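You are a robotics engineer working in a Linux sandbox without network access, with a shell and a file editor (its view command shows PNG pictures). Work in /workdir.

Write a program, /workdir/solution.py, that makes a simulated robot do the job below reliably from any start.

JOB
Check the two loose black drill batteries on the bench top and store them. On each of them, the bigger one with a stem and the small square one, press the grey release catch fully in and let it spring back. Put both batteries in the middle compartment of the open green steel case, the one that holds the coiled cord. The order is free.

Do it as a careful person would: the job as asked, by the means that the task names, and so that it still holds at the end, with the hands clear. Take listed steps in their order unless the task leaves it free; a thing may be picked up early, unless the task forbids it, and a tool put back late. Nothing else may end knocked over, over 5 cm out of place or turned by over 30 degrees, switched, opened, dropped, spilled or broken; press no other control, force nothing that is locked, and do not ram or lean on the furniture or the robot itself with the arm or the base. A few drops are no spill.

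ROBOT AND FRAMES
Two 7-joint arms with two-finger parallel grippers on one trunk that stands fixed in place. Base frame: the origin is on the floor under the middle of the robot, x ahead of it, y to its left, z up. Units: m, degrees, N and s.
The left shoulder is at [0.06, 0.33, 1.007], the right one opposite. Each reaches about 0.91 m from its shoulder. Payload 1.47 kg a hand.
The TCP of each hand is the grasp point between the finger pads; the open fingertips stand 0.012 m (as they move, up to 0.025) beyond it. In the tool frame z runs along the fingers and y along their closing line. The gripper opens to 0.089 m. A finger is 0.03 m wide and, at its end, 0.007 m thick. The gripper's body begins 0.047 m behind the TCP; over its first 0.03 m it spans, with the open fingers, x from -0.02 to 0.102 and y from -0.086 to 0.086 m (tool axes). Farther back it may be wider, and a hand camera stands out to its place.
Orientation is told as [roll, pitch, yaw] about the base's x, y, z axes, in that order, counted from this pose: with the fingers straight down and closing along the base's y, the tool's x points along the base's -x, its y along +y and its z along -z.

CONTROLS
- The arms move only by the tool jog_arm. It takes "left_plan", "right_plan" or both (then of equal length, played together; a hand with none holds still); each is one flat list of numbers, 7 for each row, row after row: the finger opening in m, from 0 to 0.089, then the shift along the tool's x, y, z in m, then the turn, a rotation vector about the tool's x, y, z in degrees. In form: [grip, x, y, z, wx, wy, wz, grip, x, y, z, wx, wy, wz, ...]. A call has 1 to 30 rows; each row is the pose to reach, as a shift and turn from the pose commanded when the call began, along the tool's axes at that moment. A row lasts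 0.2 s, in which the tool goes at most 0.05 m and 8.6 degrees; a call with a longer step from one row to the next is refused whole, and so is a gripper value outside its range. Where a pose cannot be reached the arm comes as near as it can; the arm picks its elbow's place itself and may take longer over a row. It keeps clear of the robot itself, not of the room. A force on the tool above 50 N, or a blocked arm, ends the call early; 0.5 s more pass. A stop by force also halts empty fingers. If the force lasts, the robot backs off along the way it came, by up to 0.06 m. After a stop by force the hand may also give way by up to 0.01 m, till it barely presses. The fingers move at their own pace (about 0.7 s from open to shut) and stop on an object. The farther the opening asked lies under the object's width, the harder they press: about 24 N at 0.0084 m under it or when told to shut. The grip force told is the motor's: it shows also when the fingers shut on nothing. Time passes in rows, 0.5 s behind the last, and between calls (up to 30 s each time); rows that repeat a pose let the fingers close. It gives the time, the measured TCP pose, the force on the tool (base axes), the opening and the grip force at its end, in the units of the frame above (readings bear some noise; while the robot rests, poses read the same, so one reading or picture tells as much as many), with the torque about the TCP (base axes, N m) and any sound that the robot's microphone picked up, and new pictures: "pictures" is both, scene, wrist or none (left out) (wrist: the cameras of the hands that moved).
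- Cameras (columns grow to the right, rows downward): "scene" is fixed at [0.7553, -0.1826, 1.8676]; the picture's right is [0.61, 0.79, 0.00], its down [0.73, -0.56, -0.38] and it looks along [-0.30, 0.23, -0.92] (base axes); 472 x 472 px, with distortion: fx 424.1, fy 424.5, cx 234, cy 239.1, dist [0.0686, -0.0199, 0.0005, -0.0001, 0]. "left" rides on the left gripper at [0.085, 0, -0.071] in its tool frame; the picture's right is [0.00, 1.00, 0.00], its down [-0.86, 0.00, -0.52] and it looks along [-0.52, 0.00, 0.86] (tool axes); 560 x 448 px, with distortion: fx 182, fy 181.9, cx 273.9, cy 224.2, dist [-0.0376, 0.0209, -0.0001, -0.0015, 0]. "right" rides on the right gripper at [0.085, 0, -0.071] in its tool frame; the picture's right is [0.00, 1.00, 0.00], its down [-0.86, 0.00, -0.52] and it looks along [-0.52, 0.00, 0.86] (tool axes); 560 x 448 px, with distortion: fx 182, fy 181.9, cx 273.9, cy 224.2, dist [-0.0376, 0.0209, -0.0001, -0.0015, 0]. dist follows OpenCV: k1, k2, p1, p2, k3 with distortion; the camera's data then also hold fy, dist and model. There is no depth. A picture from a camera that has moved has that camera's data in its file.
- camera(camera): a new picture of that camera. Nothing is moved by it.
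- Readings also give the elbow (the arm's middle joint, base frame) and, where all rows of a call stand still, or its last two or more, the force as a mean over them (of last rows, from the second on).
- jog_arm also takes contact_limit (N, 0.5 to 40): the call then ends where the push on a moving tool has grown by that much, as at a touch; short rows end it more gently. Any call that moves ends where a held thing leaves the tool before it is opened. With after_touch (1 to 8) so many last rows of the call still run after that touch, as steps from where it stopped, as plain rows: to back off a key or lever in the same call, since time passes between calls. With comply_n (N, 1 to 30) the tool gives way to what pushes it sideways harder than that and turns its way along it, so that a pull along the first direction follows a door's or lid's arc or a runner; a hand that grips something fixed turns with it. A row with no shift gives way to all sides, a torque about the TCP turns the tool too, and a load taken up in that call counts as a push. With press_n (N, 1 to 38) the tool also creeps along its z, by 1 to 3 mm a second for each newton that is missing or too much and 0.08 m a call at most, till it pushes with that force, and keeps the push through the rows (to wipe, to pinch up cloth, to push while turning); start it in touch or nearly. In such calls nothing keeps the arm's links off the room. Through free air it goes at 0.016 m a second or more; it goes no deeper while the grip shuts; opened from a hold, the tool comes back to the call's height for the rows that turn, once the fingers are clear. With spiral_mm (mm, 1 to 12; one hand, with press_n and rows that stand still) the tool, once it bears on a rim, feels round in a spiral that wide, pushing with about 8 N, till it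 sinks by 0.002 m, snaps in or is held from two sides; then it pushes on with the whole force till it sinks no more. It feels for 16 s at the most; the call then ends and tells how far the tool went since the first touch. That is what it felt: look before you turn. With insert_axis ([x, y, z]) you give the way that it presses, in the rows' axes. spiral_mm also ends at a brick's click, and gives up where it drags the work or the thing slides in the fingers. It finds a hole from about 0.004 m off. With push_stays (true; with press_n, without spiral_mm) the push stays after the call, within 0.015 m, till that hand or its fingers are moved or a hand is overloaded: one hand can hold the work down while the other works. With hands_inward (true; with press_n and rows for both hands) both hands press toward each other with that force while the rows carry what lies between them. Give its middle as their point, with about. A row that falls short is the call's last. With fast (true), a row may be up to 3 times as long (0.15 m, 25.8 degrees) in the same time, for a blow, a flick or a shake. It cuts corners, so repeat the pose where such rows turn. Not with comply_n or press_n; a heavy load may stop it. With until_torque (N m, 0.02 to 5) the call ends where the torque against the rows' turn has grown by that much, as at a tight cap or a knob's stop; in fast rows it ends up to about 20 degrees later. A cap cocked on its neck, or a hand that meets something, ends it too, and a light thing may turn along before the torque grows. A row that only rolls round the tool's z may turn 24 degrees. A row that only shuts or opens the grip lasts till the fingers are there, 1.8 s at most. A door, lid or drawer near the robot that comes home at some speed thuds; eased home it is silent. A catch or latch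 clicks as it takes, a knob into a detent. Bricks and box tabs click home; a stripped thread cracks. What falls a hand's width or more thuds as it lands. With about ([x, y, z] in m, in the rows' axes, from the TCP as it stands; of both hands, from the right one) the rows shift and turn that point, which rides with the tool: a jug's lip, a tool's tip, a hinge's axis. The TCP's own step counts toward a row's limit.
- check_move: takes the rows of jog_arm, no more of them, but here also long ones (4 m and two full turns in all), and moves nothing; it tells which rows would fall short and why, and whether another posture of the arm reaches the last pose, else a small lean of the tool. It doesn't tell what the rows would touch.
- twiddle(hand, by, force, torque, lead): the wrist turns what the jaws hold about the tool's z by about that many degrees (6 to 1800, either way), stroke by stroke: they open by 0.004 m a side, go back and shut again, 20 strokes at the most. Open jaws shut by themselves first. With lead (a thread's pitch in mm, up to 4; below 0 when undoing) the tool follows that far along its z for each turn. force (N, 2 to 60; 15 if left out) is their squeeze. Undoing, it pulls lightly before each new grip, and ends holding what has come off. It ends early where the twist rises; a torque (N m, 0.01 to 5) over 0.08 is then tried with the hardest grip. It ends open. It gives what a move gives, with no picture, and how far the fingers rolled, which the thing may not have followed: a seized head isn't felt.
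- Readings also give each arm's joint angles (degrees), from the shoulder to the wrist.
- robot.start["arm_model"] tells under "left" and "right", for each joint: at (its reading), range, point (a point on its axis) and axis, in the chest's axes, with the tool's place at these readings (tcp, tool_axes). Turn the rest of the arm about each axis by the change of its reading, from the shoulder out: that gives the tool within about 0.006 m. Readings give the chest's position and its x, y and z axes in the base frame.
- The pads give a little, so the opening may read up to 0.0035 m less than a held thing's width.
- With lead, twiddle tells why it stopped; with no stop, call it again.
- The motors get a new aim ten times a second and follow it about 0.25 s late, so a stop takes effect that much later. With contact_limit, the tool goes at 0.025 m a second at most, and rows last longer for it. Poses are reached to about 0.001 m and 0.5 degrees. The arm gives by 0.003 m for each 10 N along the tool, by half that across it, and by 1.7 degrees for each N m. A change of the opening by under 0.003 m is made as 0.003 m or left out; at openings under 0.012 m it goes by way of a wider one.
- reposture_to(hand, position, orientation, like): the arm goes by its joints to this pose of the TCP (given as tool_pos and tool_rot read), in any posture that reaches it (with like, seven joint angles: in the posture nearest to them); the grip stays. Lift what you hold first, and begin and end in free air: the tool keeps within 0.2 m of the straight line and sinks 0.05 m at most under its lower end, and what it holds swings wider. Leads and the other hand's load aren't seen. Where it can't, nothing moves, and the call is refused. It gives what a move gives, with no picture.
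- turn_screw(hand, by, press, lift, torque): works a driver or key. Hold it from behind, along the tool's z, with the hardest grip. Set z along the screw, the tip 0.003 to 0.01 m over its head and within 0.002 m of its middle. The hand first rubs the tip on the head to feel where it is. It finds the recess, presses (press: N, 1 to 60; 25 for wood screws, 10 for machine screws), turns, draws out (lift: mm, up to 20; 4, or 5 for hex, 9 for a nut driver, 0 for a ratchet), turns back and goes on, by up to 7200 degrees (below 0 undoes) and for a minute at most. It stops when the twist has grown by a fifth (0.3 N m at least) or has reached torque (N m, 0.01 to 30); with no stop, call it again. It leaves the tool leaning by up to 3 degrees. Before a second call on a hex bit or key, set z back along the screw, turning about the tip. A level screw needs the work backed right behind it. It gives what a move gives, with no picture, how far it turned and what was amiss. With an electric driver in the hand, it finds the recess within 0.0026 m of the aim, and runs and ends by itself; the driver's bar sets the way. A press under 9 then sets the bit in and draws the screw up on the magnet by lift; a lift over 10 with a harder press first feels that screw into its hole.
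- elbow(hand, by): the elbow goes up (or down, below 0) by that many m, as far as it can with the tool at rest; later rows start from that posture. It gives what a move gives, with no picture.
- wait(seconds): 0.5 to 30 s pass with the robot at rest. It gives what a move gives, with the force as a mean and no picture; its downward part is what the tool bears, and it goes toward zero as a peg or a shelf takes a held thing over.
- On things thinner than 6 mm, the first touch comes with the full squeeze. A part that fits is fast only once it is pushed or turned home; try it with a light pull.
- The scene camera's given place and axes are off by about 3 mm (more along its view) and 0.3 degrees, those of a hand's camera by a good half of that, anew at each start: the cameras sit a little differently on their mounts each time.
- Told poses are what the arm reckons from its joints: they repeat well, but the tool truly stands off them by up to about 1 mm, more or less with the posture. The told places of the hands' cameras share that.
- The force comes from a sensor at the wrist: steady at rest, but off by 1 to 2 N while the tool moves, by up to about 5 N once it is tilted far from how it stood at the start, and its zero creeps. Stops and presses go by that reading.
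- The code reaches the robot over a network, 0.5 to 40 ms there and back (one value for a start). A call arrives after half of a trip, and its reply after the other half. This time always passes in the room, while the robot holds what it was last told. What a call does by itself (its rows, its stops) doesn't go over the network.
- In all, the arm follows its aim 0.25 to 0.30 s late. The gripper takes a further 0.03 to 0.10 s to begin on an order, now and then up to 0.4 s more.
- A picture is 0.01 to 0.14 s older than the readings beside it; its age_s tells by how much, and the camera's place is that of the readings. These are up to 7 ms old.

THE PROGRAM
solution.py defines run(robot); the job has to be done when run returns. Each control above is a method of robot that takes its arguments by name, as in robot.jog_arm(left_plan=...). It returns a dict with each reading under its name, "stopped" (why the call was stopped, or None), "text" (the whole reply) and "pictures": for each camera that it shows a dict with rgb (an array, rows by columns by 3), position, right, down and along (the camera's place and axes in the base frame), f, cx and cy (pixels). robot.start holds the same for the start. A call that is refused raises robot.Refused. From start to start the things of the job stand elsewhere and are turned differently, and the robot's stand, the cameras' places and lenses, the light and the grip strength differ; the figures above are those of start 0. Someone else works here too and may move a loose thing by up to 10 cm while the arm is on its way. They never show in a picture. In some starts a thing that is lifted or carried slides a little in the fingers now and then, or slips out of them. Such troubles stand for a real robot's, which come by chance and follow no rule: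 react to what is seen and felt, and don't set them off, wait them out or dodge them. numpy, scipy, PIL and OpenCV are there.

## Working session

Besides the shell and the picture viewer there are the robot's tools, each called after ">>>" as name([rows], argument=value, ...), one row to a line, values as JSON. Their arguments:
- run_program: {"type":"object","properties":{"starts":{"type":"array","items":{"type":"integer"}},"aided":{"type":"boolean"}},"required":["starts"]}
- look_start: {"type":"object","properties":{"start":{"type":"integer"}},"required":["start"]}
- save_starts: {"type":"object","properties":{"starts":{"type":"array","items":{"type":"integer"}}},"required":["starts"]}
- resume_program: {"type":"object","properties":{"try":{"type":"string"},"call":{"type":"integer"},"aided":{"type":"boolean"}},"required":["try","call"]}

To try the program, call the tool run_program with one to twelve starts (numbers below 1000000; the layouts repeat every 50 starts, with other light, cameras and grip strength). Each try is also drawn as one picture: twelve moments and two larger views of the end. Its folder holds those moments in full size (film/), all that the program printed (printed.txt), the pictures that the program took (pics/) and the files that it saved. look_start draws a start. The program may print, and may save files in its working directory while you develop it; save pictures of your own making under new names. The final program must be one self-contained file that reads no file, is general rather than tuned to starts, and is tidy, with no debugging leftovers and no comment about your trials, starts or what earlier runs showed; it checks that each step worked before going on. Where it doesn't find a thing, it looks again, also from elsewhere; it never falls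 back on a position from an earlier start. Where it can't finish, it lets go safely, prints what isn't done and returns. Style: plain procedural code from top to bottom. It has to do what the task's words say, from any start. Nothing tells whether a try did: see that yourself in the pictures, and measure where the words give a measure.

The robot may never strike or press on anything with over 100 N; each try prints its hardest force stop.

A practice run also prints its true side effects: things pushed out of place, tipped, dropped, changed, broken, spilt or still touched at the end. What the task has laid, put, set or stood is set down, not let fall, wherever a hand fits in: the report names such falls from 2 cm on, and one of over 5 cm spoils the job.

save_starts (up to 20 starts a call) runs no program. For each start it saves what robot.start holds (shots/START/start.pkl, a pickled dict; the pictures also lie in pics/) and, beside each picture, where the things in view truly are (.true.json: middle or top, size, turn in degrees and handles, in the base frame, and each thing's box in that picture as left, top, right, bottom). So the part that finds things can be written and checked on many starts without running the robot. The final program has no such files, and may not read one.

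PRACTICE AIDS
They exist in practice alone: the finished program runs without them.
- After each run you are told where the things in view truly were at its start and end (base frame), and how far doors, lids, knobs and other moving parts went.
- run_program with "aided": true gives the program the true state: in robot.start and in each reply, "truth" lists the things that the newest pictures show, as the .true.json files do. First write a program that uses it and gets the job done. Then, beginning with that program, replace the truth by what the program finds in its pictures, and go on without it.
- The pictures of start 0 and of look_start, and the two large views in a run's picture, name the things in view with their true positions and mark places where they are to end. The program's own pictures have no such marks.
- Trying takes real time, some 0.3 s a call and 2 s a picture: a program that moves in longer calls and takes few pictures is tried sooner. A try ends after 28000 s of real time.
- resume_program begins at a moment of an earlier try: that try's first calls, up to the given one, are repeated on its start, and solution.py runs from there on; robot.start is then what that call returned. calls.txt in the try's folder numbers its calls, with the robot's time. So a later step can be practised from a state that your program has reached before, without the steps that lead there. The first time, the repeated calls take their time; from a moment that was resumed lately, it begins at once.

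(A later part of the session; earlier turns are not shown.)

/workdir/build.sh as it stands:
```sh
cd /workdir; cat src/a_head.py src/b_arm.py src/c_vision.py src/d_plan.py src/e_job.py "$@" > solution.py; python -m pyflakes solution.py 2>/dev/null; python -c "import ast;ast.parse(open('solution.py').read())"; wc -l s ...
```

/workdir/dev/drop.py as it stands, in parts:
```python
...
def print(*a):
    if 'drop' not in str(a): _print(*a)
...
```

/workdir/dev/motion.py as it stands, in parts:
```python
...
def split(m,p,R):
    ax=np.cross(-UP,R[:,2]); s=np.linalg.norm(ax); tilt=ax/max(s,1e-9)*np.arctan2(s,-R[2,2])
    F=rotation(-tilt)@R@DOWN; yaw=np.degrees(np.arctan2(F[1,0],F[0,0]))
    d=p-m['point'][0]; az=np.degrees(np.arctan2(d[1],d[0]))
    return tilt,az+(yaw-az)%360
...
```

>>> run_program(starts=[35,36,37,38,39,40,41,42,43,44])

```text
start 35: the program ran to its end; ended at 207 s after 133 calls; force stops 0; side effects: none; picture: runs/018_start35/film.png
truly, at the start (base frame, m): stem battery catch middle [0.58, -0.21, 0.921], turned to -0.0 degrees (shut 0.0, open 7.0); stem battery middle [0.607, -0.21, 0.886], turned -90.0 degrees; steel case middle bay top [0.467, 0.155, 0.854], turned -90.0 degrees; square battery catch middle [0.505, -0.13, 0.891], turned to -0.0 degrees (shut 0.0, open 7.0); square battery middle [0.468, -0.116, 0.873], turned 159.0 degrees; steel drill case latch middle [0.354, 0.0, 0.902], turned to 172.0 degrees (shut 0.0, open 172.0); steel case handle middle [0.329, 0.147, 0.897], turned to 28.2 degrees (shut 0.0, open 85.0); box charger cord middle [0.465, 0.175, 0.871]; box charger plug middle [0.546, 0.105, 0.871], turned -174.0 degrees; old cordless drill trigger middle [0.563, 0.054, 0.883], slid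 to -0.0 (shut 0.0, open 0.008); steel drill case middle [0.506, 0.15, 0.896], turned -90.0 degrees; old cordless drill middle [0.556, 0.055, 0.883], turned 90.0 degrees; steel drill case latch middle [0.354, 0.3, 0.902], turned to 172.0 degrees (shut 0.0, open 172.0); box charger middle [0.488, 0.292, 0.903], turned -90.0 degrees; steel drill case lid middle [0.734, 0.15, 1.06], turned to 121.0 degrees (shut 0.0, open 121.0); old cordless drill chuck middle [0.608, 0.162, 0.882], turned to 0.4 degrees (shut 0.0, open 360.0)
truly, at the end (base frame, m): stem battery catch middle [0.431, 0.108, 0.932], turned to -0.0 degrees (shut 0.0, open 7.0); stem battery middle [0.431, 0.139, 0.9], turned 0.0 degrees; steel case middle bay top [0.467, 0.155, 0.854], turned -90.0 degrees; square battery catch middle [0.536, 0.194, 0.903], turned to -0.0 degrees (shut 0.0, open 7.0); square battery middle [0.496, 0.193, 0.885], turned 179.0 degrees; moulded drill case middle [0.521, 0.664, 0.877], turned -90.0 degrees; box charger middle [0.488, 0.292, 0.903], turned -90.0 degrees; compact drill middle [0.561, 0.473, 0.905], turned 90.0 degrees
truly, parts that move: stem battery catch turns from 0 (shut) to 7 (open) degrees: -0 at the start, -0 to 7 on the way, -0 at the end; square battery catch turns from 0 (shut) to 7 (open) degrees: -0 at the start, -0 to 7 on the way, -0 at the end; steel drill case latch turns from 0 (shut) to 172 (open) degrees: 172 at the start, 172 to 172 on the way, 172 at the end; steel case handle turns from 0 (shut) to 85 (open) degrees: 28.2 at the start, 28.2 to 28.5 on the way, 28.5 at the end; old cordless drill trigger slides from 0 (shut) to 8 (open) mm: -0 at the start, -0 to -0 on the way, -0 at the end; steel drill case latch turns from 0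 (shut) to 172 (open) degrees: 172 at the start, 172 to 172 on the way, 172 at the end; steel drill case lid turns from 0 (shut) to 121 (open) degrees: 121 at the start, 121 to 121 on the way, 121 at the end; old cordless drill chuck turns from 0 (shut) to 360 (open) degrees: 0.4 at the start, 0.4 to 0.4 on the way, 0.4 at the end
Both catches are pressed and both batteries are stored.

start 36: the program ran to its end; ended at 270 s after 172 calls; force stops 0; side effects: none; picture: runs/018_start36/film.png
truly, at the start (base frame, m): stem battery catch middle [0.68, -0.11, 0.921], turned to -0.0 degrees (shut 0.0, open 7.0); stem battery middle [0.707, -0.11, 0.886], turned -90.0 degrees; steel case middle bay top [0.567, 0.255, 0.854], turned -90.0 degrees; square battery catch middle [0.64, -0.212, 0.891], turned to -0.0 degrees (shut 0.0, open 7.0); square battery middle [0.605, -0.229, 0.873], turned -155.0 degrees; steel drill case latch middle [0.454, 0.1, 0.902], turned to 172.0 degrees (shut 0.0, open 172.0); steel case handle middle [0.429, 0.247, 0.897], turned to 28.2 degrees (shut 0.0, open 85.0); steel drill case latch middle [0.454, 0.4, 0.902], turned to 172.0 degrees (shut 0.0, open 172.0); box charger cord middle [0.565, 0.275, 0.871]; steel drill case middle [0.606, 0.25, 0.896], turned -90.0 degrees; box charger plug middle [0.646, 0.205, 0.871], turned -174.0 degrees; old cordless drill trigger middle [0.663, 0.154, 0.883], slid to -0.0 (shut 0.0, open 0.008); old cordless drill middle [0.656, 0.155, 0.883], turned 90.0 degrees; box charger middle [0.588, 0.392, 0.903], turned -90.0 degrees
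truly, at the end (base frame, m): stem battery catch middle [0.532, 0.208, 0.932], turned to -0.0 degrees (shut 0.0, open 7.0); stem battery middle [0.531, 0.24, 0.901], turned 2.0 degrees; steel case middle bay top [0.567, 0.255, 0.854], turned -90.0 degrees; square battery catch middle [0.613, 0.254, 0.907], turned to -0.0 degrees (shut 0.0, open 7.0); square battery middle [0.609, 0.293, 0.886], turned 90.0 degrees; steel drill case latch middle [0.454, 0.4, 0.902], turned to 172.0 degrees (shut 0.0, open 172.0); steel case handle middle [0.429, 0.247, 0.897], turned to 28.5 degrees (shut 0.0, open 85.0); box charger middle [0.588, 0.392, 0.903], turned -90.0 degrees
truly, parts that move: stem battery catch turns from 0 (shut) to 7 (open) degrees: -0 at the start, -0 to 7 on the way, -0 at the end; square battery catch turns from 0 (shut) to 7 (open) degrees: -0 at the start, -0 to 7 on the way, -0 at the end; steel drill case latch turns from 0 (shut) to 172 (open) degrees: 172 at the start, 172 to 172 on the way, 172 at the end; steel case handle turns from 0 (shut) to 85 (open) degrees: 28.2 at the start, 28.2 to 28.5 on the way, 28.5 at the end; steel drill case latch turns from 0 (shut) to 172 (open) degrees: 172 at the start, 172 to 172 on the way, 172 at the end; old cordless drill trigger slides from 0 (shut) to 8 (open) mm: -0 at the start, -0 to -0 on the way, -0 at the end; steel drill case latch turns from 0 (shut) to 172 (open) degrees: 172 at the start, 172 to 172 on the way, 172 at the end; old cordless drill chuck turns from 0 (shut) to 360 (open) degrees: 0.4 at the start, 0.4 to 0.4 on the way, 0.4 at the end
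Both catches are pressed and both batteries are stored.

start 37: the program ran to its end; ended at 306 s after 195 calls; force stops 0; side effects: none; picture: runs/018_start37/film.png
truly, at the start (base frame, m): stem battery catch middle [0.58, -0.21, 0.921], turned to -0.0 degrees (shut 0.0, open 7.0); stem battery middle [0.607, -0.21, 0.886], turned -90.0 degrees; steel case middle bay top [0.467, 0.155, 0.854], turned -90.0 degrees; square battery catch middle [0.489, -0.472, 0.891], turned to -0.0 degrees (shut 0.0, open 7.0); square battery middle [0.48, -0.434, 0.873], turned 104.0 degrees; steel drill case latch middle [0.354, 0.0, 0.902], turned to 172.0 degrees (shut 0.0, open 172.0); steel case handle middle [0.329, 0.147, 0.897], turned to 28.2 degrees (shut 0.0, open 85.0); old cordless drill trigger middle [0.563, 0.054, 0.883], slid to -0.0 (shut 0.0, open 0.008); old cordless drill middle [0.556, 0.055, 0.883], turned 90.0 degrees; box charger plug middle [0.546, 0.105, 0.871], turned -174.0 degrees; box charger cord middle [0.465, 0.175, 0.871]; steel drill case middle [0.506, 0.15, 0.896], turned -90.0 degrees; old cordless drill chuck middle [0.608, 0.162, 0.882], turned to 0.4 degrees (shut 0.0, open 360.0); steel drill case lid middle [0.734, 0.15, 1.06], turned to 121.0 degrees (shut 0.0, open 121.0); steel drill case latch middle [0.354, 0.3, 0.902], turned to 172.0 degrees (shut 0.0, open 172.0); box charger middle [0.488, 0.292, 0.903], turned -90.0 degrees
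truly, at the end (base frame, m): stem battery catch middle [0.431, 0.106, 0.932], turned to -0.0 degrees (shut 0.0, open 7.0); stem battery middle [0.431, 0.137, 0.899], turned 0.0 degrees; steel case middle bay top [0.467, 0.155, 0.854], turned -90.0 degrees; square battery catch middle [0.496, 0.23, 0.9], turned to -0.0 degrees (shut 0.0, open 7.0); square battery middle [0.496, 0.189, 0.885], turned -90.0 degrees; compact drill trigger middle [0.577, 0.472, 0.905], slid to -0.0 (shut 0.0, open 0.008); moulded drill case middle [0.521, 0.664, 0.877], turned -90.0 degrees; box charger middle [0.488, 0.292, 0.903], turned -90.0 degrees; compact drill middle [0.561, 0.473, 0.905], turned 90.0 degrees
truly, parts that move: stem battery catch turns from 0 (shut) to 7 (open) degrees: -0 at the start, -0 to 7 on the way, -0 at the end; square battery catch turns from 0 (shut) to 7 (open) degrees: -0 at the start, -0 to 7 on the way, -0 at the end; steel drill case latch turns from 0 (shut) to 172 (open) degrees: 172 at the start, 172 to 172 on the way, 172 at the end; steel case handle turns from 0 (shut) to 85 (open) degrees: 28.2 at the start, 28.2 to 28.5 on the way, 28.5 at the end; old cordless drill trigger slides from 0 (shut) to 8 (open) mm: -0 at the start, -0 to -0 on the way, -0 at the end; old cordless drill chuck turns from 0 (shut) to 360 (open) degrees: 0.4 at the start, 0.4 to 0.4 on the way, 0.4 at the end; steel drill case lid turns from 0 (shut) to 121 (open) degrees: 121 at the start, 121 to 121 on the way, 121 at the end; steel drill case latch turns from 0 (shut) to 172 (open) degrees: 172 at the start, 172 to 172 on the way, 172 at the end
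Setback: stopped in row 12 (right hand): the held thing left the tool; the commanded pose is now the measured one
Setback: stopped in row 7 (right hand): the held thing left the tool; the commanded pose is now the measured one
Both catches are pressed and both batteries are stored.

start 38: the program ran to its end; ended at 292 s after 198 calls; force stops 0; side effects: none; picture: runs/018_start38/film.png
truly, at the start (base frame, m): stem battery catch middle [0.58, -0.16, 0.921], turned to -0.0 degrees (shut 0.0, open 7.0); stem battery middle [0.607, -0.16, 0.886], turned -90.0 degrees; steel case middle bay top [0.467, 0.205, 0.854], turned -90.0 degrees; square battery catch middle [0.438, -0.349, 0.891], turned to -0.0 degrees (shut 0.0, open 7.0); square battery middle [0.468, -0.323, 0.873], turned 41.0 degrees; steel drill case latch middle [0.354, 0.05, 0.902], turned to 172.0 degrees (shut 0.0, open 172.0); steel case handle middle [0.329, 0.197, 0.897], turned to 28.2 degrees (shut 0.0, open 85.0); old cordless drill trigger middle [0.563, 0.104, 0.883], slid to -0.0 (shut 0.0, open 0.008); old cordless drill middle [0.556, 0.105, 0.883], turned 90.0 degrees; box charger cord middle [0.465, 0.225, 0.871]
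truly, at the end (base frame, m): stem battery catch middle [0.433, 0.157, 0.932], turned to -0.0 degrees (shut 0.0, open 7.0); stem battery middle [0.432, 0.188, 0.9], turned 2.0 degrees; square battery catch middle [0.494, 0.201, 0.907], turned to -0.0 degrees (shut 0.0, open 7.0); square battery middle [0.494, 0.24, 0.888], turned 90.0 degrees; steel drill case latch middle [0.354, 0.35, 0.902], turned to 172.0 degrees (shut 0.0, open 172.0); box charger middle [0.488, 0.342, 0.903], turned -90.0 degrees; compact drill middle [0.561, 0.523, 0.905], turned 90.0 degrees; moulded drill case middle [0.521, 0.714, 0.877], turned -90.0 degrees; steel case handle middle [0.329, 0.197, 0.897], turned to 28.5 degrees (shut 0.0, open 85.0)
truly, parts that move: stem battery catch turns from 0 (shut) to 7 (open) degrees: -0 at the start, -0 to 7 on the way, -0 at the end; square battery catch turns from 0 (shut) to 7 (open) degrees: -0 at the start, -0 to 7 on the way, -0 at the end; steel drill case latch turns from 0 (shut) to 172 (open) degrees: 172 at the start, 172 to 172 on the way, 172 at the end; steel case handle turns from 0 (shut) to 85 (open) degrees: 28.2 at the start, 28.2 to 28.5 on the way, 28.5 at the end; old cordless drill trigger slides from 0 (shut) to 8 (open) mm: -0 at the start, -0 to -0 on the way, -0 at the end; compact drill trigger slides from 0 (shut) to 8 (open) mm: -0 at the start, -0 to -0 on the way, -0 at the end; steel drill case latch turns from 0 (shut) to 172 (open) degrees: 172 at the start, 172 to 172 on the way, 172 at the end; steel drill case lid turns from 0 (shut) to 121 (open) degrees: 121 at the start, 121 to 121 on the way, 121 at the end
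Setback: the square battery isn't where it was
Setback: stopped in row 6 (right hand): the held thing left the tool; the commanded pose is now the measured one
Both catches are pressed and both batteries are stored.

start 39: the program ran to its end; ended at 342 s after 225 calls; force stops 0; side effects: none; picture: runs/018_start39/film.png
truly, at the start (base frame, m): stem battery catch middle [0.58, -0.21, 0.921], turned to -0.0 degrees (shut 0.0, open 7.0); stem battery middle [0.607, -0.21, 0.886], turned -90.0 degrees; steel case middle bay top [0.467, 0.155, 0.854], turned -90.0 degrees; square battery catch middle [0.551, -0.111, 0.891], turned to -0.0 degrees (shut 0.0, open 7.0); square battery middle [0.59, -0.108, 0.873], turned 5.0 degrees; steel case handle middle [0.329, 0.147, 0.897], turned to 28.2 degrees (shut 0.0, open 85.0); steel drill case latch middle [0.354, 0.0, 0.902], turned to 172.0 degrees (shut 0.0, open 172.0); box charger cord middle [0.465, 0.175, 0.871]; steel drill case latch middle [0.354, 0.3, 0.902], turned to 172.0 degrees (shut 0.0, open 172.0); steel drill case middle [0.506, 0.15, 0.896], turned -90.0 degrees; box charger middle [0.488, 0.292, 0.903], turned -90.0 degrees; box charger plug middle [0.546, 0.105, 0.871], turned -174.0 degrees; old cordless drill trigger middle [0.563, 0.054, 0.883], slid to -0.0 (shut 0.0, open 0.008); old cordless drill middle [0.556, 0.055, 0.883], turned 90.0 degrees; steel drill case lid middle [0.734, 0.15, 1.06], turned to 121.0 degrees (shut 0.0, open 121.0); old cordless drill chuck middle [0.608, 0.162, 0.882], turned to 0.4 degrees (shut 0.0, open 360.0)
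truly, at the end (base frame, m): stem battery catch middle [0.43, 0.107, 0.932], turned to -0.0 degrees (shut 0.0, open 7.0); stem battery middle [0.43, 0.138, 0.9], turned 0.0 degrees; steel case middle bay top [0.467, 0.155, 0.854], turned -90.0 degrees; square battery middle [0.499, 0.19, 0.904], turned -144.0 degrees; steel drill case latch middle [0.354, 0.3, 0.902], turned to 172.0 degrees (shut 0.0, open 172.0); moulded drill case middle [0.521, 0.664, 0.877], turned -90.0 degrees; box charger middle [0.488, 0.292, 0.903], turned -90.0 degrees; compact drill middle [0.561, 0.473, 0.905], turned 90.0 degrees
truly, parts that move: stem battery catch turns from 0 (shut) to 7 (open) degrees: -0 at the start, -0 to 7 on the way, -0 at the end; square battery catch turns from 0 (shut) to 7 (open) degrees: -0 at the start, -0 to 7 on the way, -0 at the end; steel case handle turns from 0 (shut) to 85 (open) degrees: 28.2 at the start, 28.2 to 28.8 on the way, 28.8 at the end; steel drill case latch turns from 0 (shut) to 172 (open) degrees: 172 at the start, 172 to 172 on the way, 172 at the end; steel drill case latch turns from 0 (shut) to 172 (open) degrees: 172 at the start, 172 to 172 on the way, 172 at the end; old cordless drill trigger slides from 0 (shut) to 8 (open) mm: -0 at the start, -0 to -0 on the way, -0 at the end; steel drill case lid turns from 0 (shut) to 121 (open) degrees: 121 at the start, 121 to 121 on the way, 121 at the end; old cordless drill chuck turns from 0 (shut) to 360 (open) degrees: 0.4 at the start, 0.4 to 0.4 on the way, 0.4 at the end
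Setback: the square battery isn't where it was
Setback: the right arm fell short
Both catches are pressed and both batteries are stored.

start 40: the program ran to its end; ended at 210 s after 141 calls; force stops 0; side effects: none; picture: runs/018_start40/film.png
truly, at the start (base frame, m): stem battery catch middle [0.58, -0.11, 0.921], turned to -0.0 degrees (shut 0.0, open 7.0); stem battery middle [0.607, -0.11, 0.886], turned -90.0 degrees; steel case middle bay top [0.467, 0.255, 0.854], turned -90.0 degrees; square battery catch middle [0.496, -0.204, 0.891], turned to -0.0 degrees (shut 0.0, open 7.0); square battery middle [0.471, -0.234, 0.873], turned -130.0 degrees; steel drill case latch middle [0.354, 0.1, 0.902], turned to 172.0 degrees (shut 0.0, open 172.0); steel case handle middle [0.329, 0.247, 0.897], turned to 28.2 degrees (shut 0.0, open 85.0); old cordless drill trigger middle [0.563, 0.154, 0.883], slid to -0.0 (shut 0.0, open 0.008); old cordless drill middle [0.556, 0.155, 0.883], turned 90.0 degrees; box charger plug middle [0.546, 0.205, 0.871], turned -174.0 degrees; box charger cord middle [0.465, 0.275, 0.871]; steel drill case middle [0.506, 0.25, 0.896], turned -90.0 degrees; steel drill case latch middle [0.354, 0.4, 0.902], turned to 172.0 degrees (shut 0.0, open 172.0); old cordless drill chuck middle [0.608, 0.262, 0.882], turned to 0.4 degrees (shut 0.0, open 360.0); box charger middle [0.488, 0.392, 0.903], turned -90.0 degrees; steel drill case lid middle [0.734, 0.25, 1.06], turned to 121.0 degrees (shut 0.0, open 121.0)
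truly, at the end (base frame, m): stem battery catch middle [0.432, 0.21, 0.932], turned to -0.0 degrees (shut 0.0, open 7.0); stem battery middle [0.433, 0.242, 0.9], turned -1.0 degrees; steel case middle bay top [0.467, 0.255, 0.854], turned -90.0 degrees; square battery catch middle [0.495, 0.253, 0.907], turned to -0.0 degrees (shut 0.0, open 7.0); square battery middle [0.494, 0.291, 0.885], turned 91.0 degrees; steel drill case latch middle [0.354, 0.4, 0.902], turned to 172.0 degrees (shut 0.0, open 172.0); box charger middle [0.488, 0.392, 0.903], turned -90.0 degrees; steel case handle middle [0.329, 0.247, 0.897], turned to 28.4 degrees (shut 0.0, open 85.0); compact drill middle [0.561, 0.573, 0.905], turned 90.0 degrees; box charger cord middle [0.463, 0.273, 0.865]; steel drill case middle [0.506, 0.25, 0.896], turned -90.0 degrees
truly, parts that move: stem battery catch turns from 0 (shut) to 7 (open) degrees: -0 at the start, -0 to 7 on the way, -0 at the end; square battery catch turns from 0 (shut) to 7 (open) degrees: -0 at the start, -0 to 7 on the way, -0 at the end; steel drill case latch turns from 0 (shut) to 172 (open) degrees: 172 at the start, 172 to 172 on the way, 172 at the end; steel case handle turns from 0 (shut) to 85 (open) degrees: 28.2 at the start, 28.2 to 28.4 on the way, 28.4 at the end; old cordless drill trigger slides from 0 (shut) to 8 (open) mm: -0 at the start, -0 to -0 on the way, -0 at the end; steel drill case latch turns from 0 (shut) to 172 (open) degrees: 172 at the start, 172 to 172 on the way, 172 at the end; old cordless drill chuck turns from 0 (shut) to 360 (open) degrees: 0.4 at the start, 0.4 to 0.4 on the way, 0.4 at the end; steel drill case lid turns from 0 (shut) to 121 (open) degrees: 121 at the start, 121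 to 121 on the way, 121 at the end
Both catches are pressed and both batteries are stored.

start 41: the program ran to its end; ended at 203 s after 130 calls; force stops 0; side effects: none; picture: runs/018_start41/film.png
truly, at the start (base frame, m): stem battery catch middle [0.68, -0.11, 0.921], turned to -0.0 degrees (shut 0.0, open 7.0); stem battery middle [0.707, -0.11, 0.886], turned -90.0 degrees; steel case middle bay top [0.567, 0.255, 0.854], turned -90.0 degrees; square battery catch middle [0.61, -0.189, 0.891], turned to -0.0 degrees (shut 0.0, open 7.0); square battery middle [0.595, -0.153, 0.873], turned 112.0 degrees; steel drill case latch middle [0.454, 0.1, 0.902], turned to 172.0 degrees (shut 0.0, open 172.0); steel case handle middle [0.429, 0.247, 0.897], turned to 28.2 degrees (shut 0.0, open 85.0); box charger cord middle [0.565, 0.275, 0.871]; old cordless drill trigger middle [0.663, 0.154, 0.883], slid to -0.0 (shut 0.0, open 0.008); old cordless drill middle [0.656, 0.155, 0.883], turned 90.0 degrees; box charger plug middle [0.646, 0.205, 0.871], turned -174.0 degrees
truly, at the end (base frame, m): stem battery catch middle [0.533, 0.209, 0.932], turned to -0.0 degrees (shut 0.0, open 7.0); stem battery middle [0.532, 0.242, 0.901], turned 1.0 degrees; steel case middle bay top [0.567, 0.255, 0.854], turned -90.0 degrees; square battery catch middle [0.615, 0.252, 0.907], turned to -0.0 degrees (shut 0.0, open 7.0); square battery middle [0.613, 0.291, 0.887], turned 90.0 degrees; steel drill case latch middle [0.454, 0.4, 0.902], turned to 172.0 degrees (shut 0.0, open 172.0); steel case handle middle [0.429, 0.247, 0.897], turned to 28.4 degrees (shut 0.0, open 85.0); box charger middle [0.588, 0.392, 0.903], turned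 -90.0 degrees
truly, parts that move: stem battery catch turns from 0 (shut) to 7 (open) degrees: -0 at the start, -0 to 7 on the way, -0 at the end; square battery catch turns from 0 (shut) to 7 (open) degrees: -0 at the start, -0 to 7 on the way, -0 at the end; steel drill case latch turns from 0 (shut) to 172 (open) degrees: 172 at the start, 172 to 172 on the way, 172 at the end; steel case handle turns from 0 (shut) to 85 (open) degrees: 28.2 at the start, 28.2 to 28.4 on the way, 28.4 at the end; old cordless drill trigger slides from 0 (shut) to 8 (open) mm: -0 at the start, -0 to -0 on the way, -0 at the end; steel drill case latch turns from 0 (shut) to 172 (open) degrees: 172 at the start, 172 to 172 on the way, 172 at the end; steel drill case latch turns from 0 (shut) to 172 (open) degrees: 172 at the start, 172 to 172 on the way, 172 at the end; old cordless drill chuck turns from 0 (shut) to 360 (open) degrees: 0.4 at the start, 0.4 to 0.4 on the way, 0.4 at the end
Both catches are pressed and both batteries are stored.

start 42: the program ran to its end; ended at 337 s after 202 calls; force stops 0; side effects: none; picture: runs/018_start42/film.png
truly, at the start (base frame, m): stem battery catch middle [0.58, -0.16, 0.921], turned to -0.0 degrees (shut 0.0, open 7.0); stem battery middle [0.607, -0.16, 0.886], turned -90.0 degrees; steel case middle bay top [0.467, 0.205, 0.854], turned -90.0 degrees; square battery catch middle [0.49, -0.362, 0.891], turned to -0.0 degrees (shut 0.0, open 7.0); square battery middle [0.504, -0.325, 0.873], turned 70.0 degrees; steel drill case latch middle [0.354, 0.05, 0.902], turned to 172.0 degrees (shut 0.0, open 172.0); steel case handle middle [0.329, 0.197, 0.897], turned to 28.2 degrees (shut 0.0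, open 85.0); old cordless drill trigger middle [0.563, 0.104, 0.883], slid to -0.0 (shut 0.0, open 0.008); old cordless drill middle [0.556, 0.105, 0.883], turned 90.0 degrees; box charger plug middle [0.546, 0.155, 0.871], turned -174.0 degrees; box charger cord middle [0.465, 0.225, 0.871]; steel drill case lid middle [0.734, 0.2, 1.06], turned to 121.0 degrees (shut 0.0, open 121.0); steel drill case middle [0.506, 0.2, 0.896], turned -90.0 degrees; old cordless drill chuck middle [0.608, 0.212, 0.882], turned to 0.4 degrees (shut 0.0, open 360.0); steel drill case latch middle [0.354, 0.35, 0.902], turned to 172.0 degrees (shut 0.0, open 172.0); box charger middle [0.488, 0.342, 0.903], turned -90.0 degrees
truly, at the end (base frame, m): stem battery catch middle [0.429, 0.156, 0.932], turned to -0.0 degrees (shut 0.0, open 7.0); stem battery middle [0.43, 0.187, 0.899], turned 0.0 degrees; steel case middle bay top [0.467, 0.205, 0.854], turned -90.0 degrees; square battery catch middle [0.529, 0.237, 0.905], turned to -0.0 degrees (shut 0.0, open 7.0); square battery middle [0.49, 0.235, 0.886], turned -180.0 degrees; steel drill case latch middle [0.354, 0.35, 0.902], turned to 172.0 degrees (shut 0.0, open 172.0); box charger middle [0.488, 0.342, 0.903], turned -90.0 degrees; compact drill middle [0.561, 0.523, 0.905], turned 90.0 degrees; moulded drill case middle [0.521, 0.714, 0.877], turned -90.0 degrees; steel case handle middle [0.329, 0.197, 0.897], turned to 28.5 degrees (shut 0.0, open 85.0)
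truly, parts that move: stem battery catch turns from 0 (shut) to 7 (open) degrees: -0 at the start, -0 to 7 on the way, -0 at the end; square battery catch turns from 0 (shut) to 7 (open) degrees: -0 at the start, -0 to 7 on the way, -0 at the end; steel drill case latch turns from 0 (shut) to 172 (open) degrees: 172 at the start, 172 to 172 on the way, 172 at the end; steel case handle turns from 0 (shut) to 85 (open) degrees: 28.2 at the start, 28.2 to 28.5 on the way, 28.5 at the end; old cordless drill trigger slides from 0 (shut) to 8 (open) mm: -0 at the start, -0 to -0 on the way, -0 at the end; steel drill case lid turns from 0 (shut) to 121 (open) degrees: 121 at the start, 121 to 121 on the way, 121 at the end; old cordless drill chuck turns from 0 (shut) to 360 (open) degrees: 0.4 at the start, 0.4 to 0.4 on the way, 0.4 at the end; steel drill case latch turns from 0 (shut) to 172 (open) degrees: 172 at the start, 172 to 172 on the way, 172 at the end
Setback: stopped in row 7 (right hand): the held thing left the tool; the commanded pose is now the measured one
Setback: stopped in row 20 (right hand): the held thing left the tool; the commanded pose is now the measured one
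Both catches are pressed and both batteries are stored.

start 43: the program ran to its end; ended at 324 s after 201 calls; force stops 0; side effects: none; picture: runs/018_start43/film.png
truly, at the start (base frame, m): stem battery catch middle [0.58, -0.21, 0.921], turned to -0.0 degrees (shut 0.0, open 7.0); stem battery middle [0.607, -0.21, 0.886], turned -90.0 degrees; steel case middle bay top [0.467, 0.155, 0.854], turned -90.0 degrees; square battery catch middle [0.47, -0.359, 0.891], turned to -0.0 degrees (shut 0.0, open 7.0); square battery middle [0.491, -0.326, 0.873], turned 57.0 degrees; steel drill case latch middle [0.354, 0.0, 0.902], turned to 172.0 degrees (shut 0.0, open 172.0); steel case handle middle [0.329, 0.147, 0.897], turned to 28.2 degrees (shut 0.0, open 85.0); box charger cord middle [0.465, 0.175, 0.871]; old cordless drill trigger middle [0.563, 0.054, 0.883], slid to -0.0 (shut 0.0, open 0.008); old cordless drill middle [0.556, 0.055, 0.883], turned 90.0 degrees; box charger plug middle [0.545, 0.105, 0.871], turned -174.0 degrees
truly, at the end (base frame, m): stem battery catch middle [0.432, 0.107, 0.931], turned to -0.0 degrees (shut 0.0, open 7.0); stem battery middle [0.428, 0.138, 0.9], turned 4.0 degrees; steel case middle bay top [0.467, 0.155, 0.854], turned -90.0 degrees; square battery catch middle [0.494, 0.158, 0.908], turned to -0.0 degrees (shut 0.0, open 7.0); square battery middle [0.494, 0.196, 0.887], turned 90.0 degrees; moulded drill case middle [0.521, 0.664, 0.877], turned -90.0 degrees; box charger middle [0.487, 0.292, 0.903], turned -90.0 degrees; compact drill middle [0.561, 0.473, 0.905], turned 90.0 degrees
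truly, parts that move: stem battery catch turns from 0 (shut) to 7 (open) degrees: -0 at the start, -0 to 7 on the way, -0 at the end; square battery catch turns from 0 (shut) to 7 (open) degrees: -0 at the start, -0 to 7 on the way, -0 at the end; steel drill case latch turns from 0 (shut) to 172 (open) degrees: 172 at the start, 172 to 172 on the way, 172 at the end; steel case handle turns from 0 (shut) to 85 (open) degrees: 28.2 at the start, 28.2 to 28.5 on the way, 28.5 at the end; old cordless drill trigger slides from 0 (shut) to 8 (open) mm: -0 at the start, -0 to -0 on the way, -0 at the end; compact drill trigger slides from 0 (shut) to 8 (open) mm: -0 at the start, -0 to -0 on the way, -0 at the end; compact drill chuck turns from 0 (shut) to 360 (open) degrees: 0 at the start, 0 to 0 on the way, 0 at the end; steel drill case lid turns from 0 (shut) to 121 (open) degrees: 121 at the start, 121 to 121 on the way, 121 at the end
Setback: stopped in row 11 (right hand): the held thing left the tool; the commanded pose is now the measured one
Setback: stopped in row 11 (right hand): the held thing left the tool; the commanded pose is now the measured one
Both catches are pressed and both batteries are stored.

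start 44: the program ran to its end; ended at 214 s after 140 calls; force stops 0; side effects: none; picture: runs/018_start44/film.png
truly, at the start (base frame, m): stem battery catch middle [0.68, -0.11, 0.921], turned to -0.0 degrees (shut 0.0, open 7.0); stem battery middle [0.707, -0.11, 0.886], turned -90.0 degrees; steel case middle bay top [0.567, 0.255, 0.854], turned -90.0 degrees; square battery catch middle [0.595, -0.204, 0.891], turned to -0.0 degrees (shut 0.0, open 7.0); square battery middle [0.595, -0.165, 0.873], turned 89.0 degrees; steel drill case latch middle [0.454, 0.1, 0.902], turned to 172.0 degrees (shut 0.0, open 172.0); steel case handle middle [0.429, 0.247, 0.897], turned to 28.2 degrees (shut 0.0, open 85.0); box charger cord middle [0.565, 0.275, 0.871]; steel drill case latch middle [0.454, 0.4, 0.902], turned to 172.0 degrees (shut 0.0, open 172.0); box charger plug middle [0.646, 0.205, 0.871], turned -174.0 degrees; old cordless drill trigger middle [0.663, 0.154, 0.883], slid to -0.0 (shut 0.0, open 0.008); steel drill case middle [0.606, 0.25, 0.896], turned -90.0 degrees; old cordless drill middle [0.656, 0.155, 0.883], turned 90.0 degrees; box charger middle [0.588, 0.392, 0.903], turned -90.0 degrees
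truly, at the end (base frame, m): stem battery catch middle [0.531, 0.208, 0.932], turned to -0.0 degrees (shut 0.0, open 7.0); stem battery middle [0.531, 0.239, 0.9], turned 1.0 degrees; steel case middle bay top [0.567, 0.255, 0.854], turned -90.0 degrees; square battery catch middle [0.608, 0.254, 0.908], turned to -0.0 degrees (shut 0.0, open 7.0); square battery middle [0.605, 0.291, 0.885], turned 91.0 degrees; steel drill case latch middle [0.454, 0.4, 0.902], turned to 172.0 degrees (shut 0.0, open 172.0); steel case handle middle [0.429, 0.247, 0.897], turned to 28.5 degrees (shut 0.0, open 85.0); box charger middle [0.588, 0.392, 0.903], turned -90.0 degrees
truly, parts that move: stem battery catch turns from 0 (shut) to 7 (open) degrees: -0 at the start, -0 to 7 on the way, -0 at the end; square battery catch turns from 0 (shut) to 7 (open) degrees: -0 at the start, -0 to 7 on the way, -0 at the end; steel drill case latch turns from 0 (shut) to 172 (open) degrees: 172 at the start, 172 to 172 on the way, 172 at the end; steel case handle turns from 0 (shut) to 85 (open) degrees: 28.2 at the start, 28.2 to 28.5 on the way, 28.5 at the end; steel drill case latch turns from 0 (shut) to 172 (open) degrees: 172 at the start, 172 to 172 on the way, 172 at the end; old cordless drill trigger slides from 0 (shut) to 8 (open) mm: -0 at the start, -0 to -0 on the way, -0 at the end; steel drill case latch turns from 0 (shut) to 172 (open) degrees: 172 at the start, 172 to 172 on the way, 172 at the end; old cordless drill chuck turns from 0 (shut) to 360 (open) degrees: 0.4 at the start, 0.4 to 0.4 on the way, 0.4 at the end
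Both catches are pressed and both batteries are stored.
```

View /workdir/runs/018_start39/film.png

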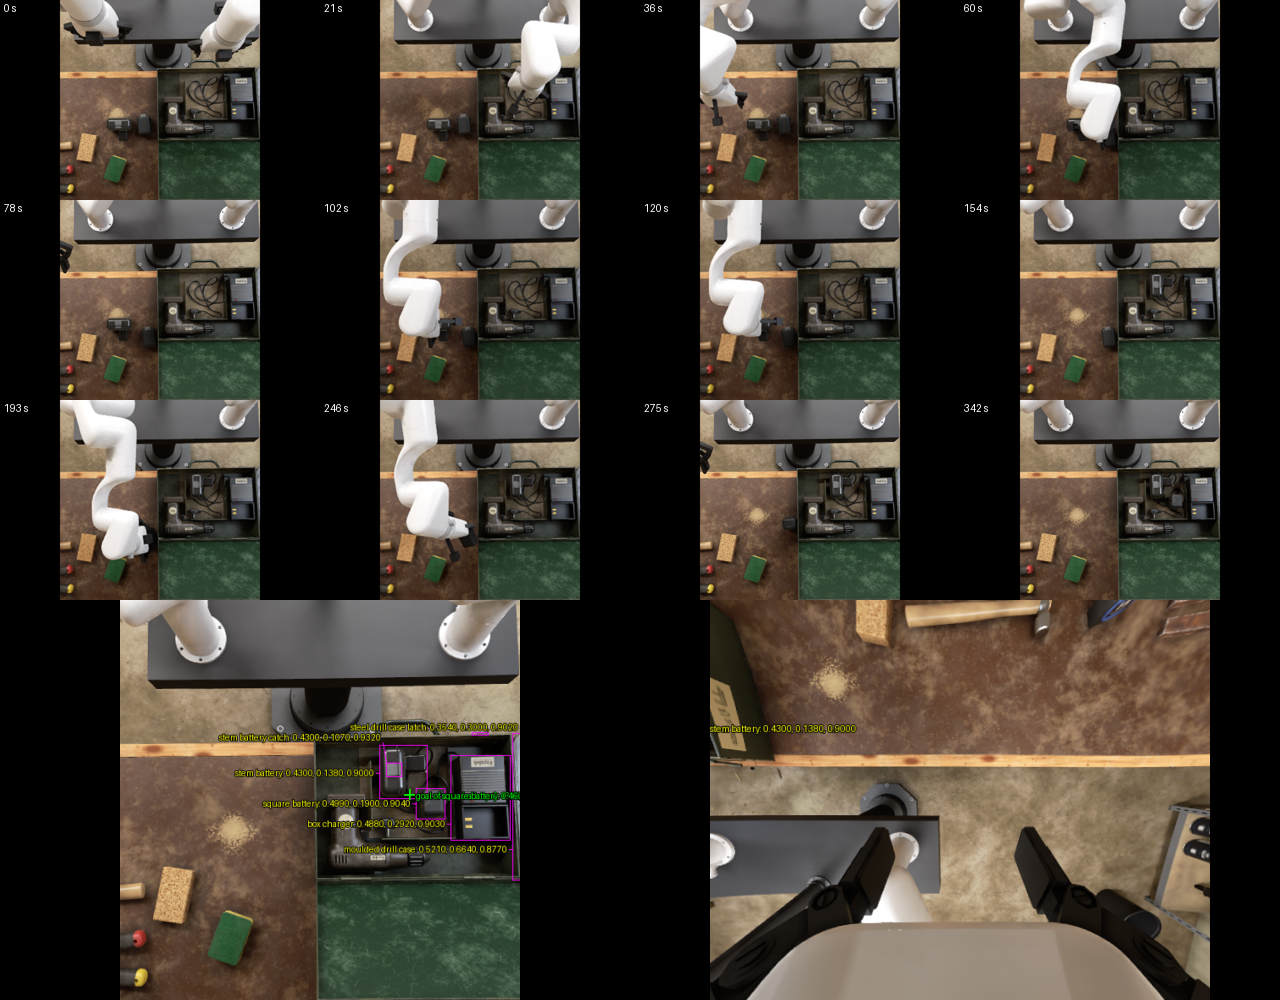

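```bash
cd /workdir && ls runs/018_start39 runs/018_start39/film; ls runs/018_start39/pics | grep png | tail -24 | tr '\n' ' '; tail -75 runs/018_start39/calls.txt | cut -c1-60 | tr '\n' ';'
```

```text
runs/018_start39:
calls.txt
film
film.png
pics
printed.txt
solution.py

runs/018_start39/film:
00_0s.png
01_21s.png
02_36s.png
03_60s.png
04_78s.png
05_102s.png
06_120s.png
07_154s.png
08_193s.png
09_246s.png
10_275s.png
11_342s.png
148_right.png 149_scene.png 151_right.png 153_right.png 156_right.png 160_right.png 162_right.png 183_right.png 185_right.png 209_left.png 211_left.png 213_left.png 215_left.png 219_right.png 220_scene.png 222_right.png 224_right.png 227_right.png 231_right.png 233_right.png 250_left.png 252_left.png 254_left.png 256_left.png 151 203.2 s jog_arm;152 205.2 s jog_arm;153 206.3 s jog_arm;154 207.2 s jog_arm;155 217.3 s jog_arm;156 221.1 s jog_arm;157 221.1 s camera;158 222.2 s jog_arm;159 222.2 s camera;160 223.8 s jog_arm;161 226.7 s jog_arm;162 227.8 s jog_arm;163 232.2 s jog_arm;164 233.4 s jog_arm;165 234.5 s jog_arm;166 235.7 s jog_arm;167 239.1 s jog_arm;168 240.4 s jog_arm;169 241.9 s wait;170 243.2 s jog_arm;171 244.4 s jog_arm;172 245.5 s jog_arm;173 246.6 s jog_arm;174 247.8 s jog_arm;175 249.8 s jog_arm;176 251.4 s jog_arm;177 252.5 s jog_arm;178 256.0 s jog_arm;179 258.7 s jog_arm;180 258.7 s camera;181 260.3 s jog_arm;182 260.3 s camera;183 261.7 s jog_arm;184 261.7 s camera;185 263.5 s jog_arm;186 263.5 s camera;187 272.8 s jog_arm;188 274.7 s jog_arm;189 274.7 s camera;190 274.8 s camera;191 278.8 s jog_arm;192 278.8 s camera;193 280.5 s jog_arm;194 280.5 s camera;195 281.3 s jog_arm;196 282.8 s jog_arm;197 282.8 s camera;198 287.4 s jog_arm;199 292.0 s jog_arm;200 292.0 s camera;201 292.9 s jog_arm;202 292.9 s camera;203 294.3 s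 jog_arm;204 297.6 s jog_arm;205 299.0 s jog_arm;206 304.6 s jog_arm;207 308.9 s jog_arm;208 314.6 s jog_arm;209 315.7 s jog_arm;210 317.7 s jog_arm;211 319.2 s jog_arm;212 320.1 s jog_arm;213 321.4 s jog_arm;214 326.8 s jog_arm;215 327.7 s jog_arm;216 330.4 s jog_arm;217 330.4 s camera;218 332.1 s jog_arm;219 332.1 s camera;220 333.4 s jog_arm;221 333.5 s camera;222 335.3 s jog_arm;223 335.3 s camera;224 339.4 s wait;225 342.3 s jog_arm;
```

```bash
cd /workdir && sh build.sh dev/trace.py && python3 - <<'E'
import cv2,numpy as np
d='runs/018_start39/'
ims=[cv2.resize(cv2.imread(d+f),(560,448)) for f in ('pics/183_right.png','film/09_246s.png','pics/224_right.png','pics/252_left.png')]
cv2.imwrite('/tmp/v.png',np.vstack([np.hstack(ims[:2]),np.hstack(ims[2:])]))
E
```

```text
1504 solution.py
```

View /tmp/v.png

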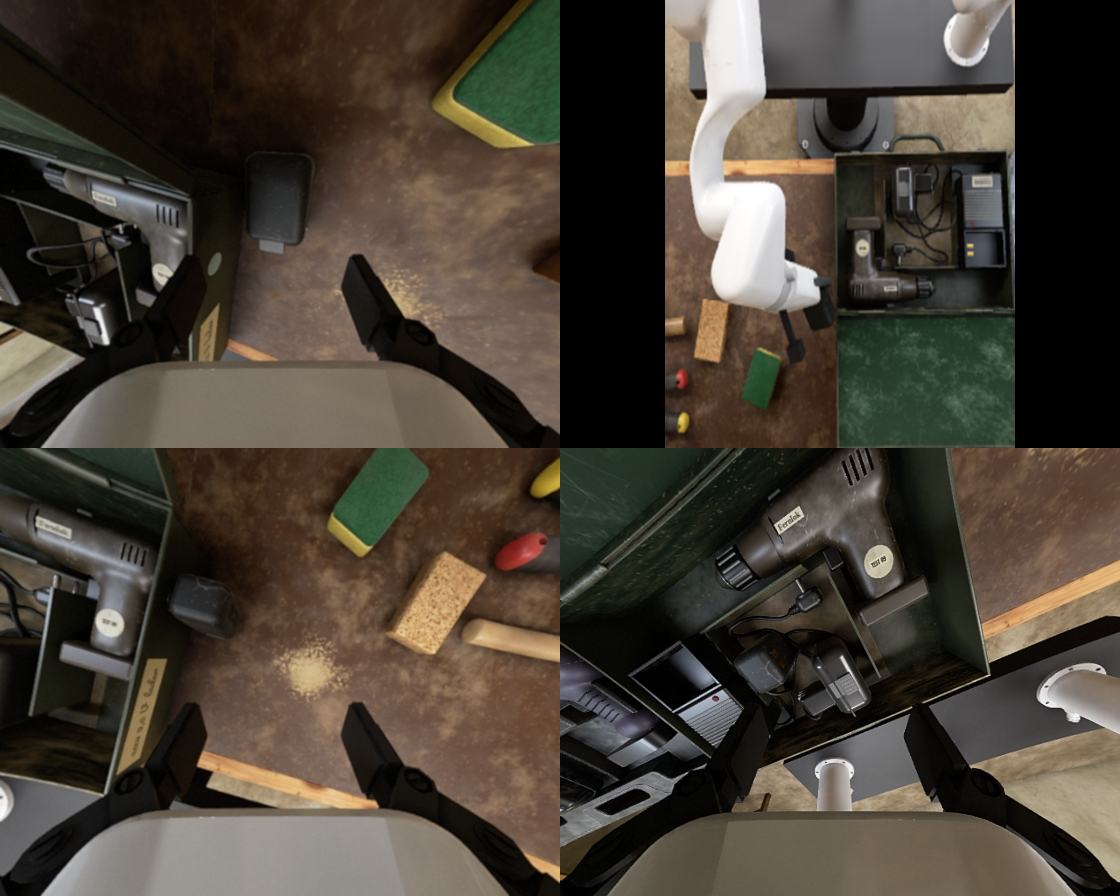

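>>> run_program(starts=[39])

```text
start 39: the program ran to its end; ended at 205 s after 140 calls; force stops 0; side effects: none; picture: runs/019_start39/film.png
truly, at the start (base frame, m): stem battery catch middle [0.58, -0.21, 0.921], turned to -0.0 degrees (shut 0.0, open 7.0); stem battery middle [0.607, -0.21, 0.886], turned -90.0 degrees; steel case middle bay top [0.467, 0.155, 0.854], turned -90.0 degrees; square battery catch middle [0.551, -0.111, 0.891], turned to -0.0 degrees (shut 0.0, open 7.0); square battery middle [0.59, -0.108, 0.873], turned 5.0 degrees; steel case handle middle [0.329, 0.147, 0.897], turned to 28.2 degrees (shut 0.0, open 85.0); steel drill case latch middle [0.354, 0.0, 0.902], turned to 172.0 degrees (shut 0.0, open 172.0); box charger cord middle [0.465, 0.175, 0.871]; steel drill case latch middle [0.354, 0.3, 0.902], turned to 172.0 degrees (shut 0.0, open 172.0); steel drill case middle [0.506, 0.15, 0.896], turned -90.0 degrees; box charger middle [0.488, 0.292, 0.903], turned -90.0 degrees; box charger plug middle [0.546, 0.105, 0.871], turned -174.0 degrees; old cordless drill trigger middle [0.563, 0.054, 0.883], slid to -0.0 (shut 0.0, open 0.008); old cordless drill middle [0.556, 0.055, 0.883], turned 90.0 degrees; steel drill case lid middle [0.734, 0.15, 1.06], turned to 121.0 degrees (shut 0.0, open 121.0); old cordless drill chuck middle [0.608, 0.162, 0.882], turned to 0.4 degrees (shut 0.0, open 360.0)
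truly, at the end (base frame, m): stem battery catch middle [0.43, 0.108, 0.932], turned to -0.0 degrees (shut 0.0, open 7.0); stem battery middle [0.431, 0.139, 0.9], turned 0.0 degrees; steel case middle bay top [0.467, 0.155, 0.854], turned -90.0 degrees; square battery catch middle [0.462, 0.194, 0.902], turned to -0.0 degrees (shut 0.0, open 7.0); square battery middle [0.502, 0.192, 0.886], turned 0.0 degrees; steel drill case latch middle [0.354, 0.3, 0.902], turned to 172.0 degrees (shut 0.0, open 172.0); moulded drill case middle [0.521, 0.664, 0.877], turned -90.0 degrees; box charger middle [0.488, 0.292, 0.903], turned -90.0 degrees; compact drill middle [0.561, 0.473, 0.905], turned 90.0 degrees
truly, parts that move: stem battery catch turns from 0 (shut) to 7 (open) degrees: -0 at the start, -0 to 7 on the way, -0 at the end; square battery catch turns from 0 (shut) to 7 (open) degrees: -0 at the start, -0 to 7 on the way, -0 at the end; steel case handle turns from 0 (shut) to 85 (open) degrees: 28.2 at the start, 28.2 to 28.5 on the way, 28.5 at the end; steel drill case latch turns from 0 (shut) to 172 (open) degrees: 172 at the start, 172 to 172 on the way, 172 at the end; steel drill case latch turns from 0 (shut) to 172 (open) degrees: 172 at the start, 172 to 172 on the way, 172 at the end; old cordless drill trigger slides from 0 (shut) to 8 (open) mm: -0 at the start, -0 to -0 on the way, -0 at the end; steel drill case lid turns from 0 (shut) to 121 (open) degrees: 121 at the start, 121 to 121 on the way, 121 at the end; old cordless drill chuck turns from 0 (shut) to 360 (open) degrees: 0.4 at the start, 0.4 to 0.4 on the way, 0.4 at the end
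Both catches are pressed and both batteries are stored.
```

```bash
cd /workdir && cat > solution.py <<'E'
def run(robot):
    s = robot.start
    print({k: s[k] for k in s if k.startswith("right_") or k in ("time", "stopped")})
    print([l for l in s["text"].split("\n") if not l.startswith(("left_", "right_", "chest"))][:6])
E
```

```text
(no output)
```

>>> resume_program(try="018_start39", call=168)

```text
start 39: the program ran to its end; ended at 240 s after 0 calls; force stops 0; side effects: old drill battery is still touched; picture: runs/020_start39/film.png
truly, at the start (base frame, m): stem battery catch middle [0.58, -0.21, 0.921], turned to -0.0 degrees (shut 0.0, open 7.0); stem battery middle [0.607, -0.21, 0.886], turned -90.0 degrees; steel case middle bay top [0.467, 0.155, 0.854], turned -90.0 degrees; square battery catch middle [0.551, -0.111, 0.891], turned to -0.0 degrees (shut 0.0, open 7.0); square battery middle [0.59, -0.108, 0.873], turned 5.0 degrees; steel case handle middle [0.329, 0.147, 0.897], turned to 28.2 degrees (shut 0.0, open 85.0); steel drill case latch middle [0.354, 0.0, 0.902], turned to 172.0 degrees (shut 0.0, open 172.0); box charger cord middle [0.465, 0.175, 0.871]; steel drill case latch middle [0.354, 0.3, 0.902], turned to 172.0 degrees (shut 0.0, open 172.0); steel drill case middle [0.506, 0.15, 0.896], turned -90.0 degrees; box charger middle [0.488, 0.292, 0.903], turned -90.0 degrees; box charger plug middle [0.546, 0.105, 0.871], turned -174.0 degrees; old cordless drill trigger middle [0.563, 0.054, 0.883], slid to -0.0 (shut 0.0, open 0.008); old cordless drill middle [0.556, 0.055, 0.883], turned 90.0 degrees; steel drill case lid middle [0.734, 0.15, 1.06], turned to 121.0 degrees (shut 0.0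, open 121.0); old cordless drill chuck middle [0.608, 0.162, 0.882], turned to 0.4 degrees (shut 0.0, open 360.0)
truly, at the end (base frame, m): stem battery catch middle [0.43, 0.107, 0.932], turned to -0.0 degrees (shut 0.0, open 7.0); stem battery middle [0.43, 0.138, 0.9], turned 0.0 degrees; steel case middle bay top [0.467, 0.155, 0.854], turned -90.0 degrees; square battery catch middle [0.61, -0.106, 1.004], turned to -0.0 degrees (shut 0.0, open 7.0); square battery middle [0.633, -0.088, 0.971], turned 23.0 degrees; old cordless drill middle [0.556, 0.055, 0.883], turned 90.0 degrees; old cordless drill trigger middle [0.563, 0.054, 0.883], slid to -0.0 (shut 0.0, open 0.008); old cordless drill direction switch middle [0.64, 0.08, 0.882], slid to -0.0 (shut 0.0, open 0.012); sponge middle [0.77, -0.23, 0.866]; box charger plug middle [0.546, 0.105, 0.871], turned 166.0 degrees; steel drill case lid middle [0.734, 0.15, 1.06], turned to 121.0 degrees (shut 0.0, open 121.0); sanding block middle [0.68, -0.35, 0.865], turned -10.0 degrees; old cordless drill chuck middle [0.608, 0.162, 0.882], turned to 0.4 degrees (shut 0.0, open 360.0); steel drill case latch middle [0.354, 0.0, 0.902], turned to 172.0 degrees (shut 0.0, open 172.0); steel drill case middle [0.506, 0.15, 0.896], turned -90.0 degrees; box charger cord middle [0.463, 0.174, 0.869]
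truly, parts that move: stem battery catch turns from 0 (shut) to 7 (open) degrees: -0 at the start, -0 to 7 on the way, -0 at the end; square battery catch turns from 0 (shut) to 7 (open) degrees: -0 at the start, -0 to 7 on the way, -0 at the end; steel case handle turns from 0 (shut) to 85 (open) degrees: 28.2 at the start, 28.2 to 28.4 on the way, 28.4 at the end; steel drill case latch turns from 0 (shut) to 172 (open) degrees: 172 at the start, 172 to 172 on the way, 172 at the end; steel drill case latch turns from 0 (shut) to 172 (open) degrees: 172 at the start, 172 to 172 on the way, 172 at the end; old cordless drill trigger slides from 0 (shut) to 8 (open) mm: -0 at the start, -0 to -0 on the way, -0 at the end; steel drill case lid turns from 0 (shut) to 121 (open) degrees: 121 at the start, 121 to 121 on the way, 121 at the end; old cordless drill chuck turns from 0 (shut) to 360 (open) degrees: 0.4 at the start, 0.4 to 0.4 on the way, 0.4 at the end
{'stopped': None, 'time': 240.4, 'right_tool_pos': [0.614, -0.1059, 1.0095], 'right_tool_rot': [-17.6, 11.4, -171.5], 'right_wrist_force': [-8.6, -7.5, 16.8], 'right_wrist_torque': [0.5, -0.16, 0.15], 'right_width': 0.0567, 'right_finger_force': 26.6, 'right_joint angles': [-117.0, -21.4, 125.1, 96.6, 39.1, 63.3, -14.2], 'right_elbow': [0.159, -0.2292, 1.2692]}
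['time: 240.4', "right joints allow a turn about the tool's z of: [200.0, -170.0]"]
```

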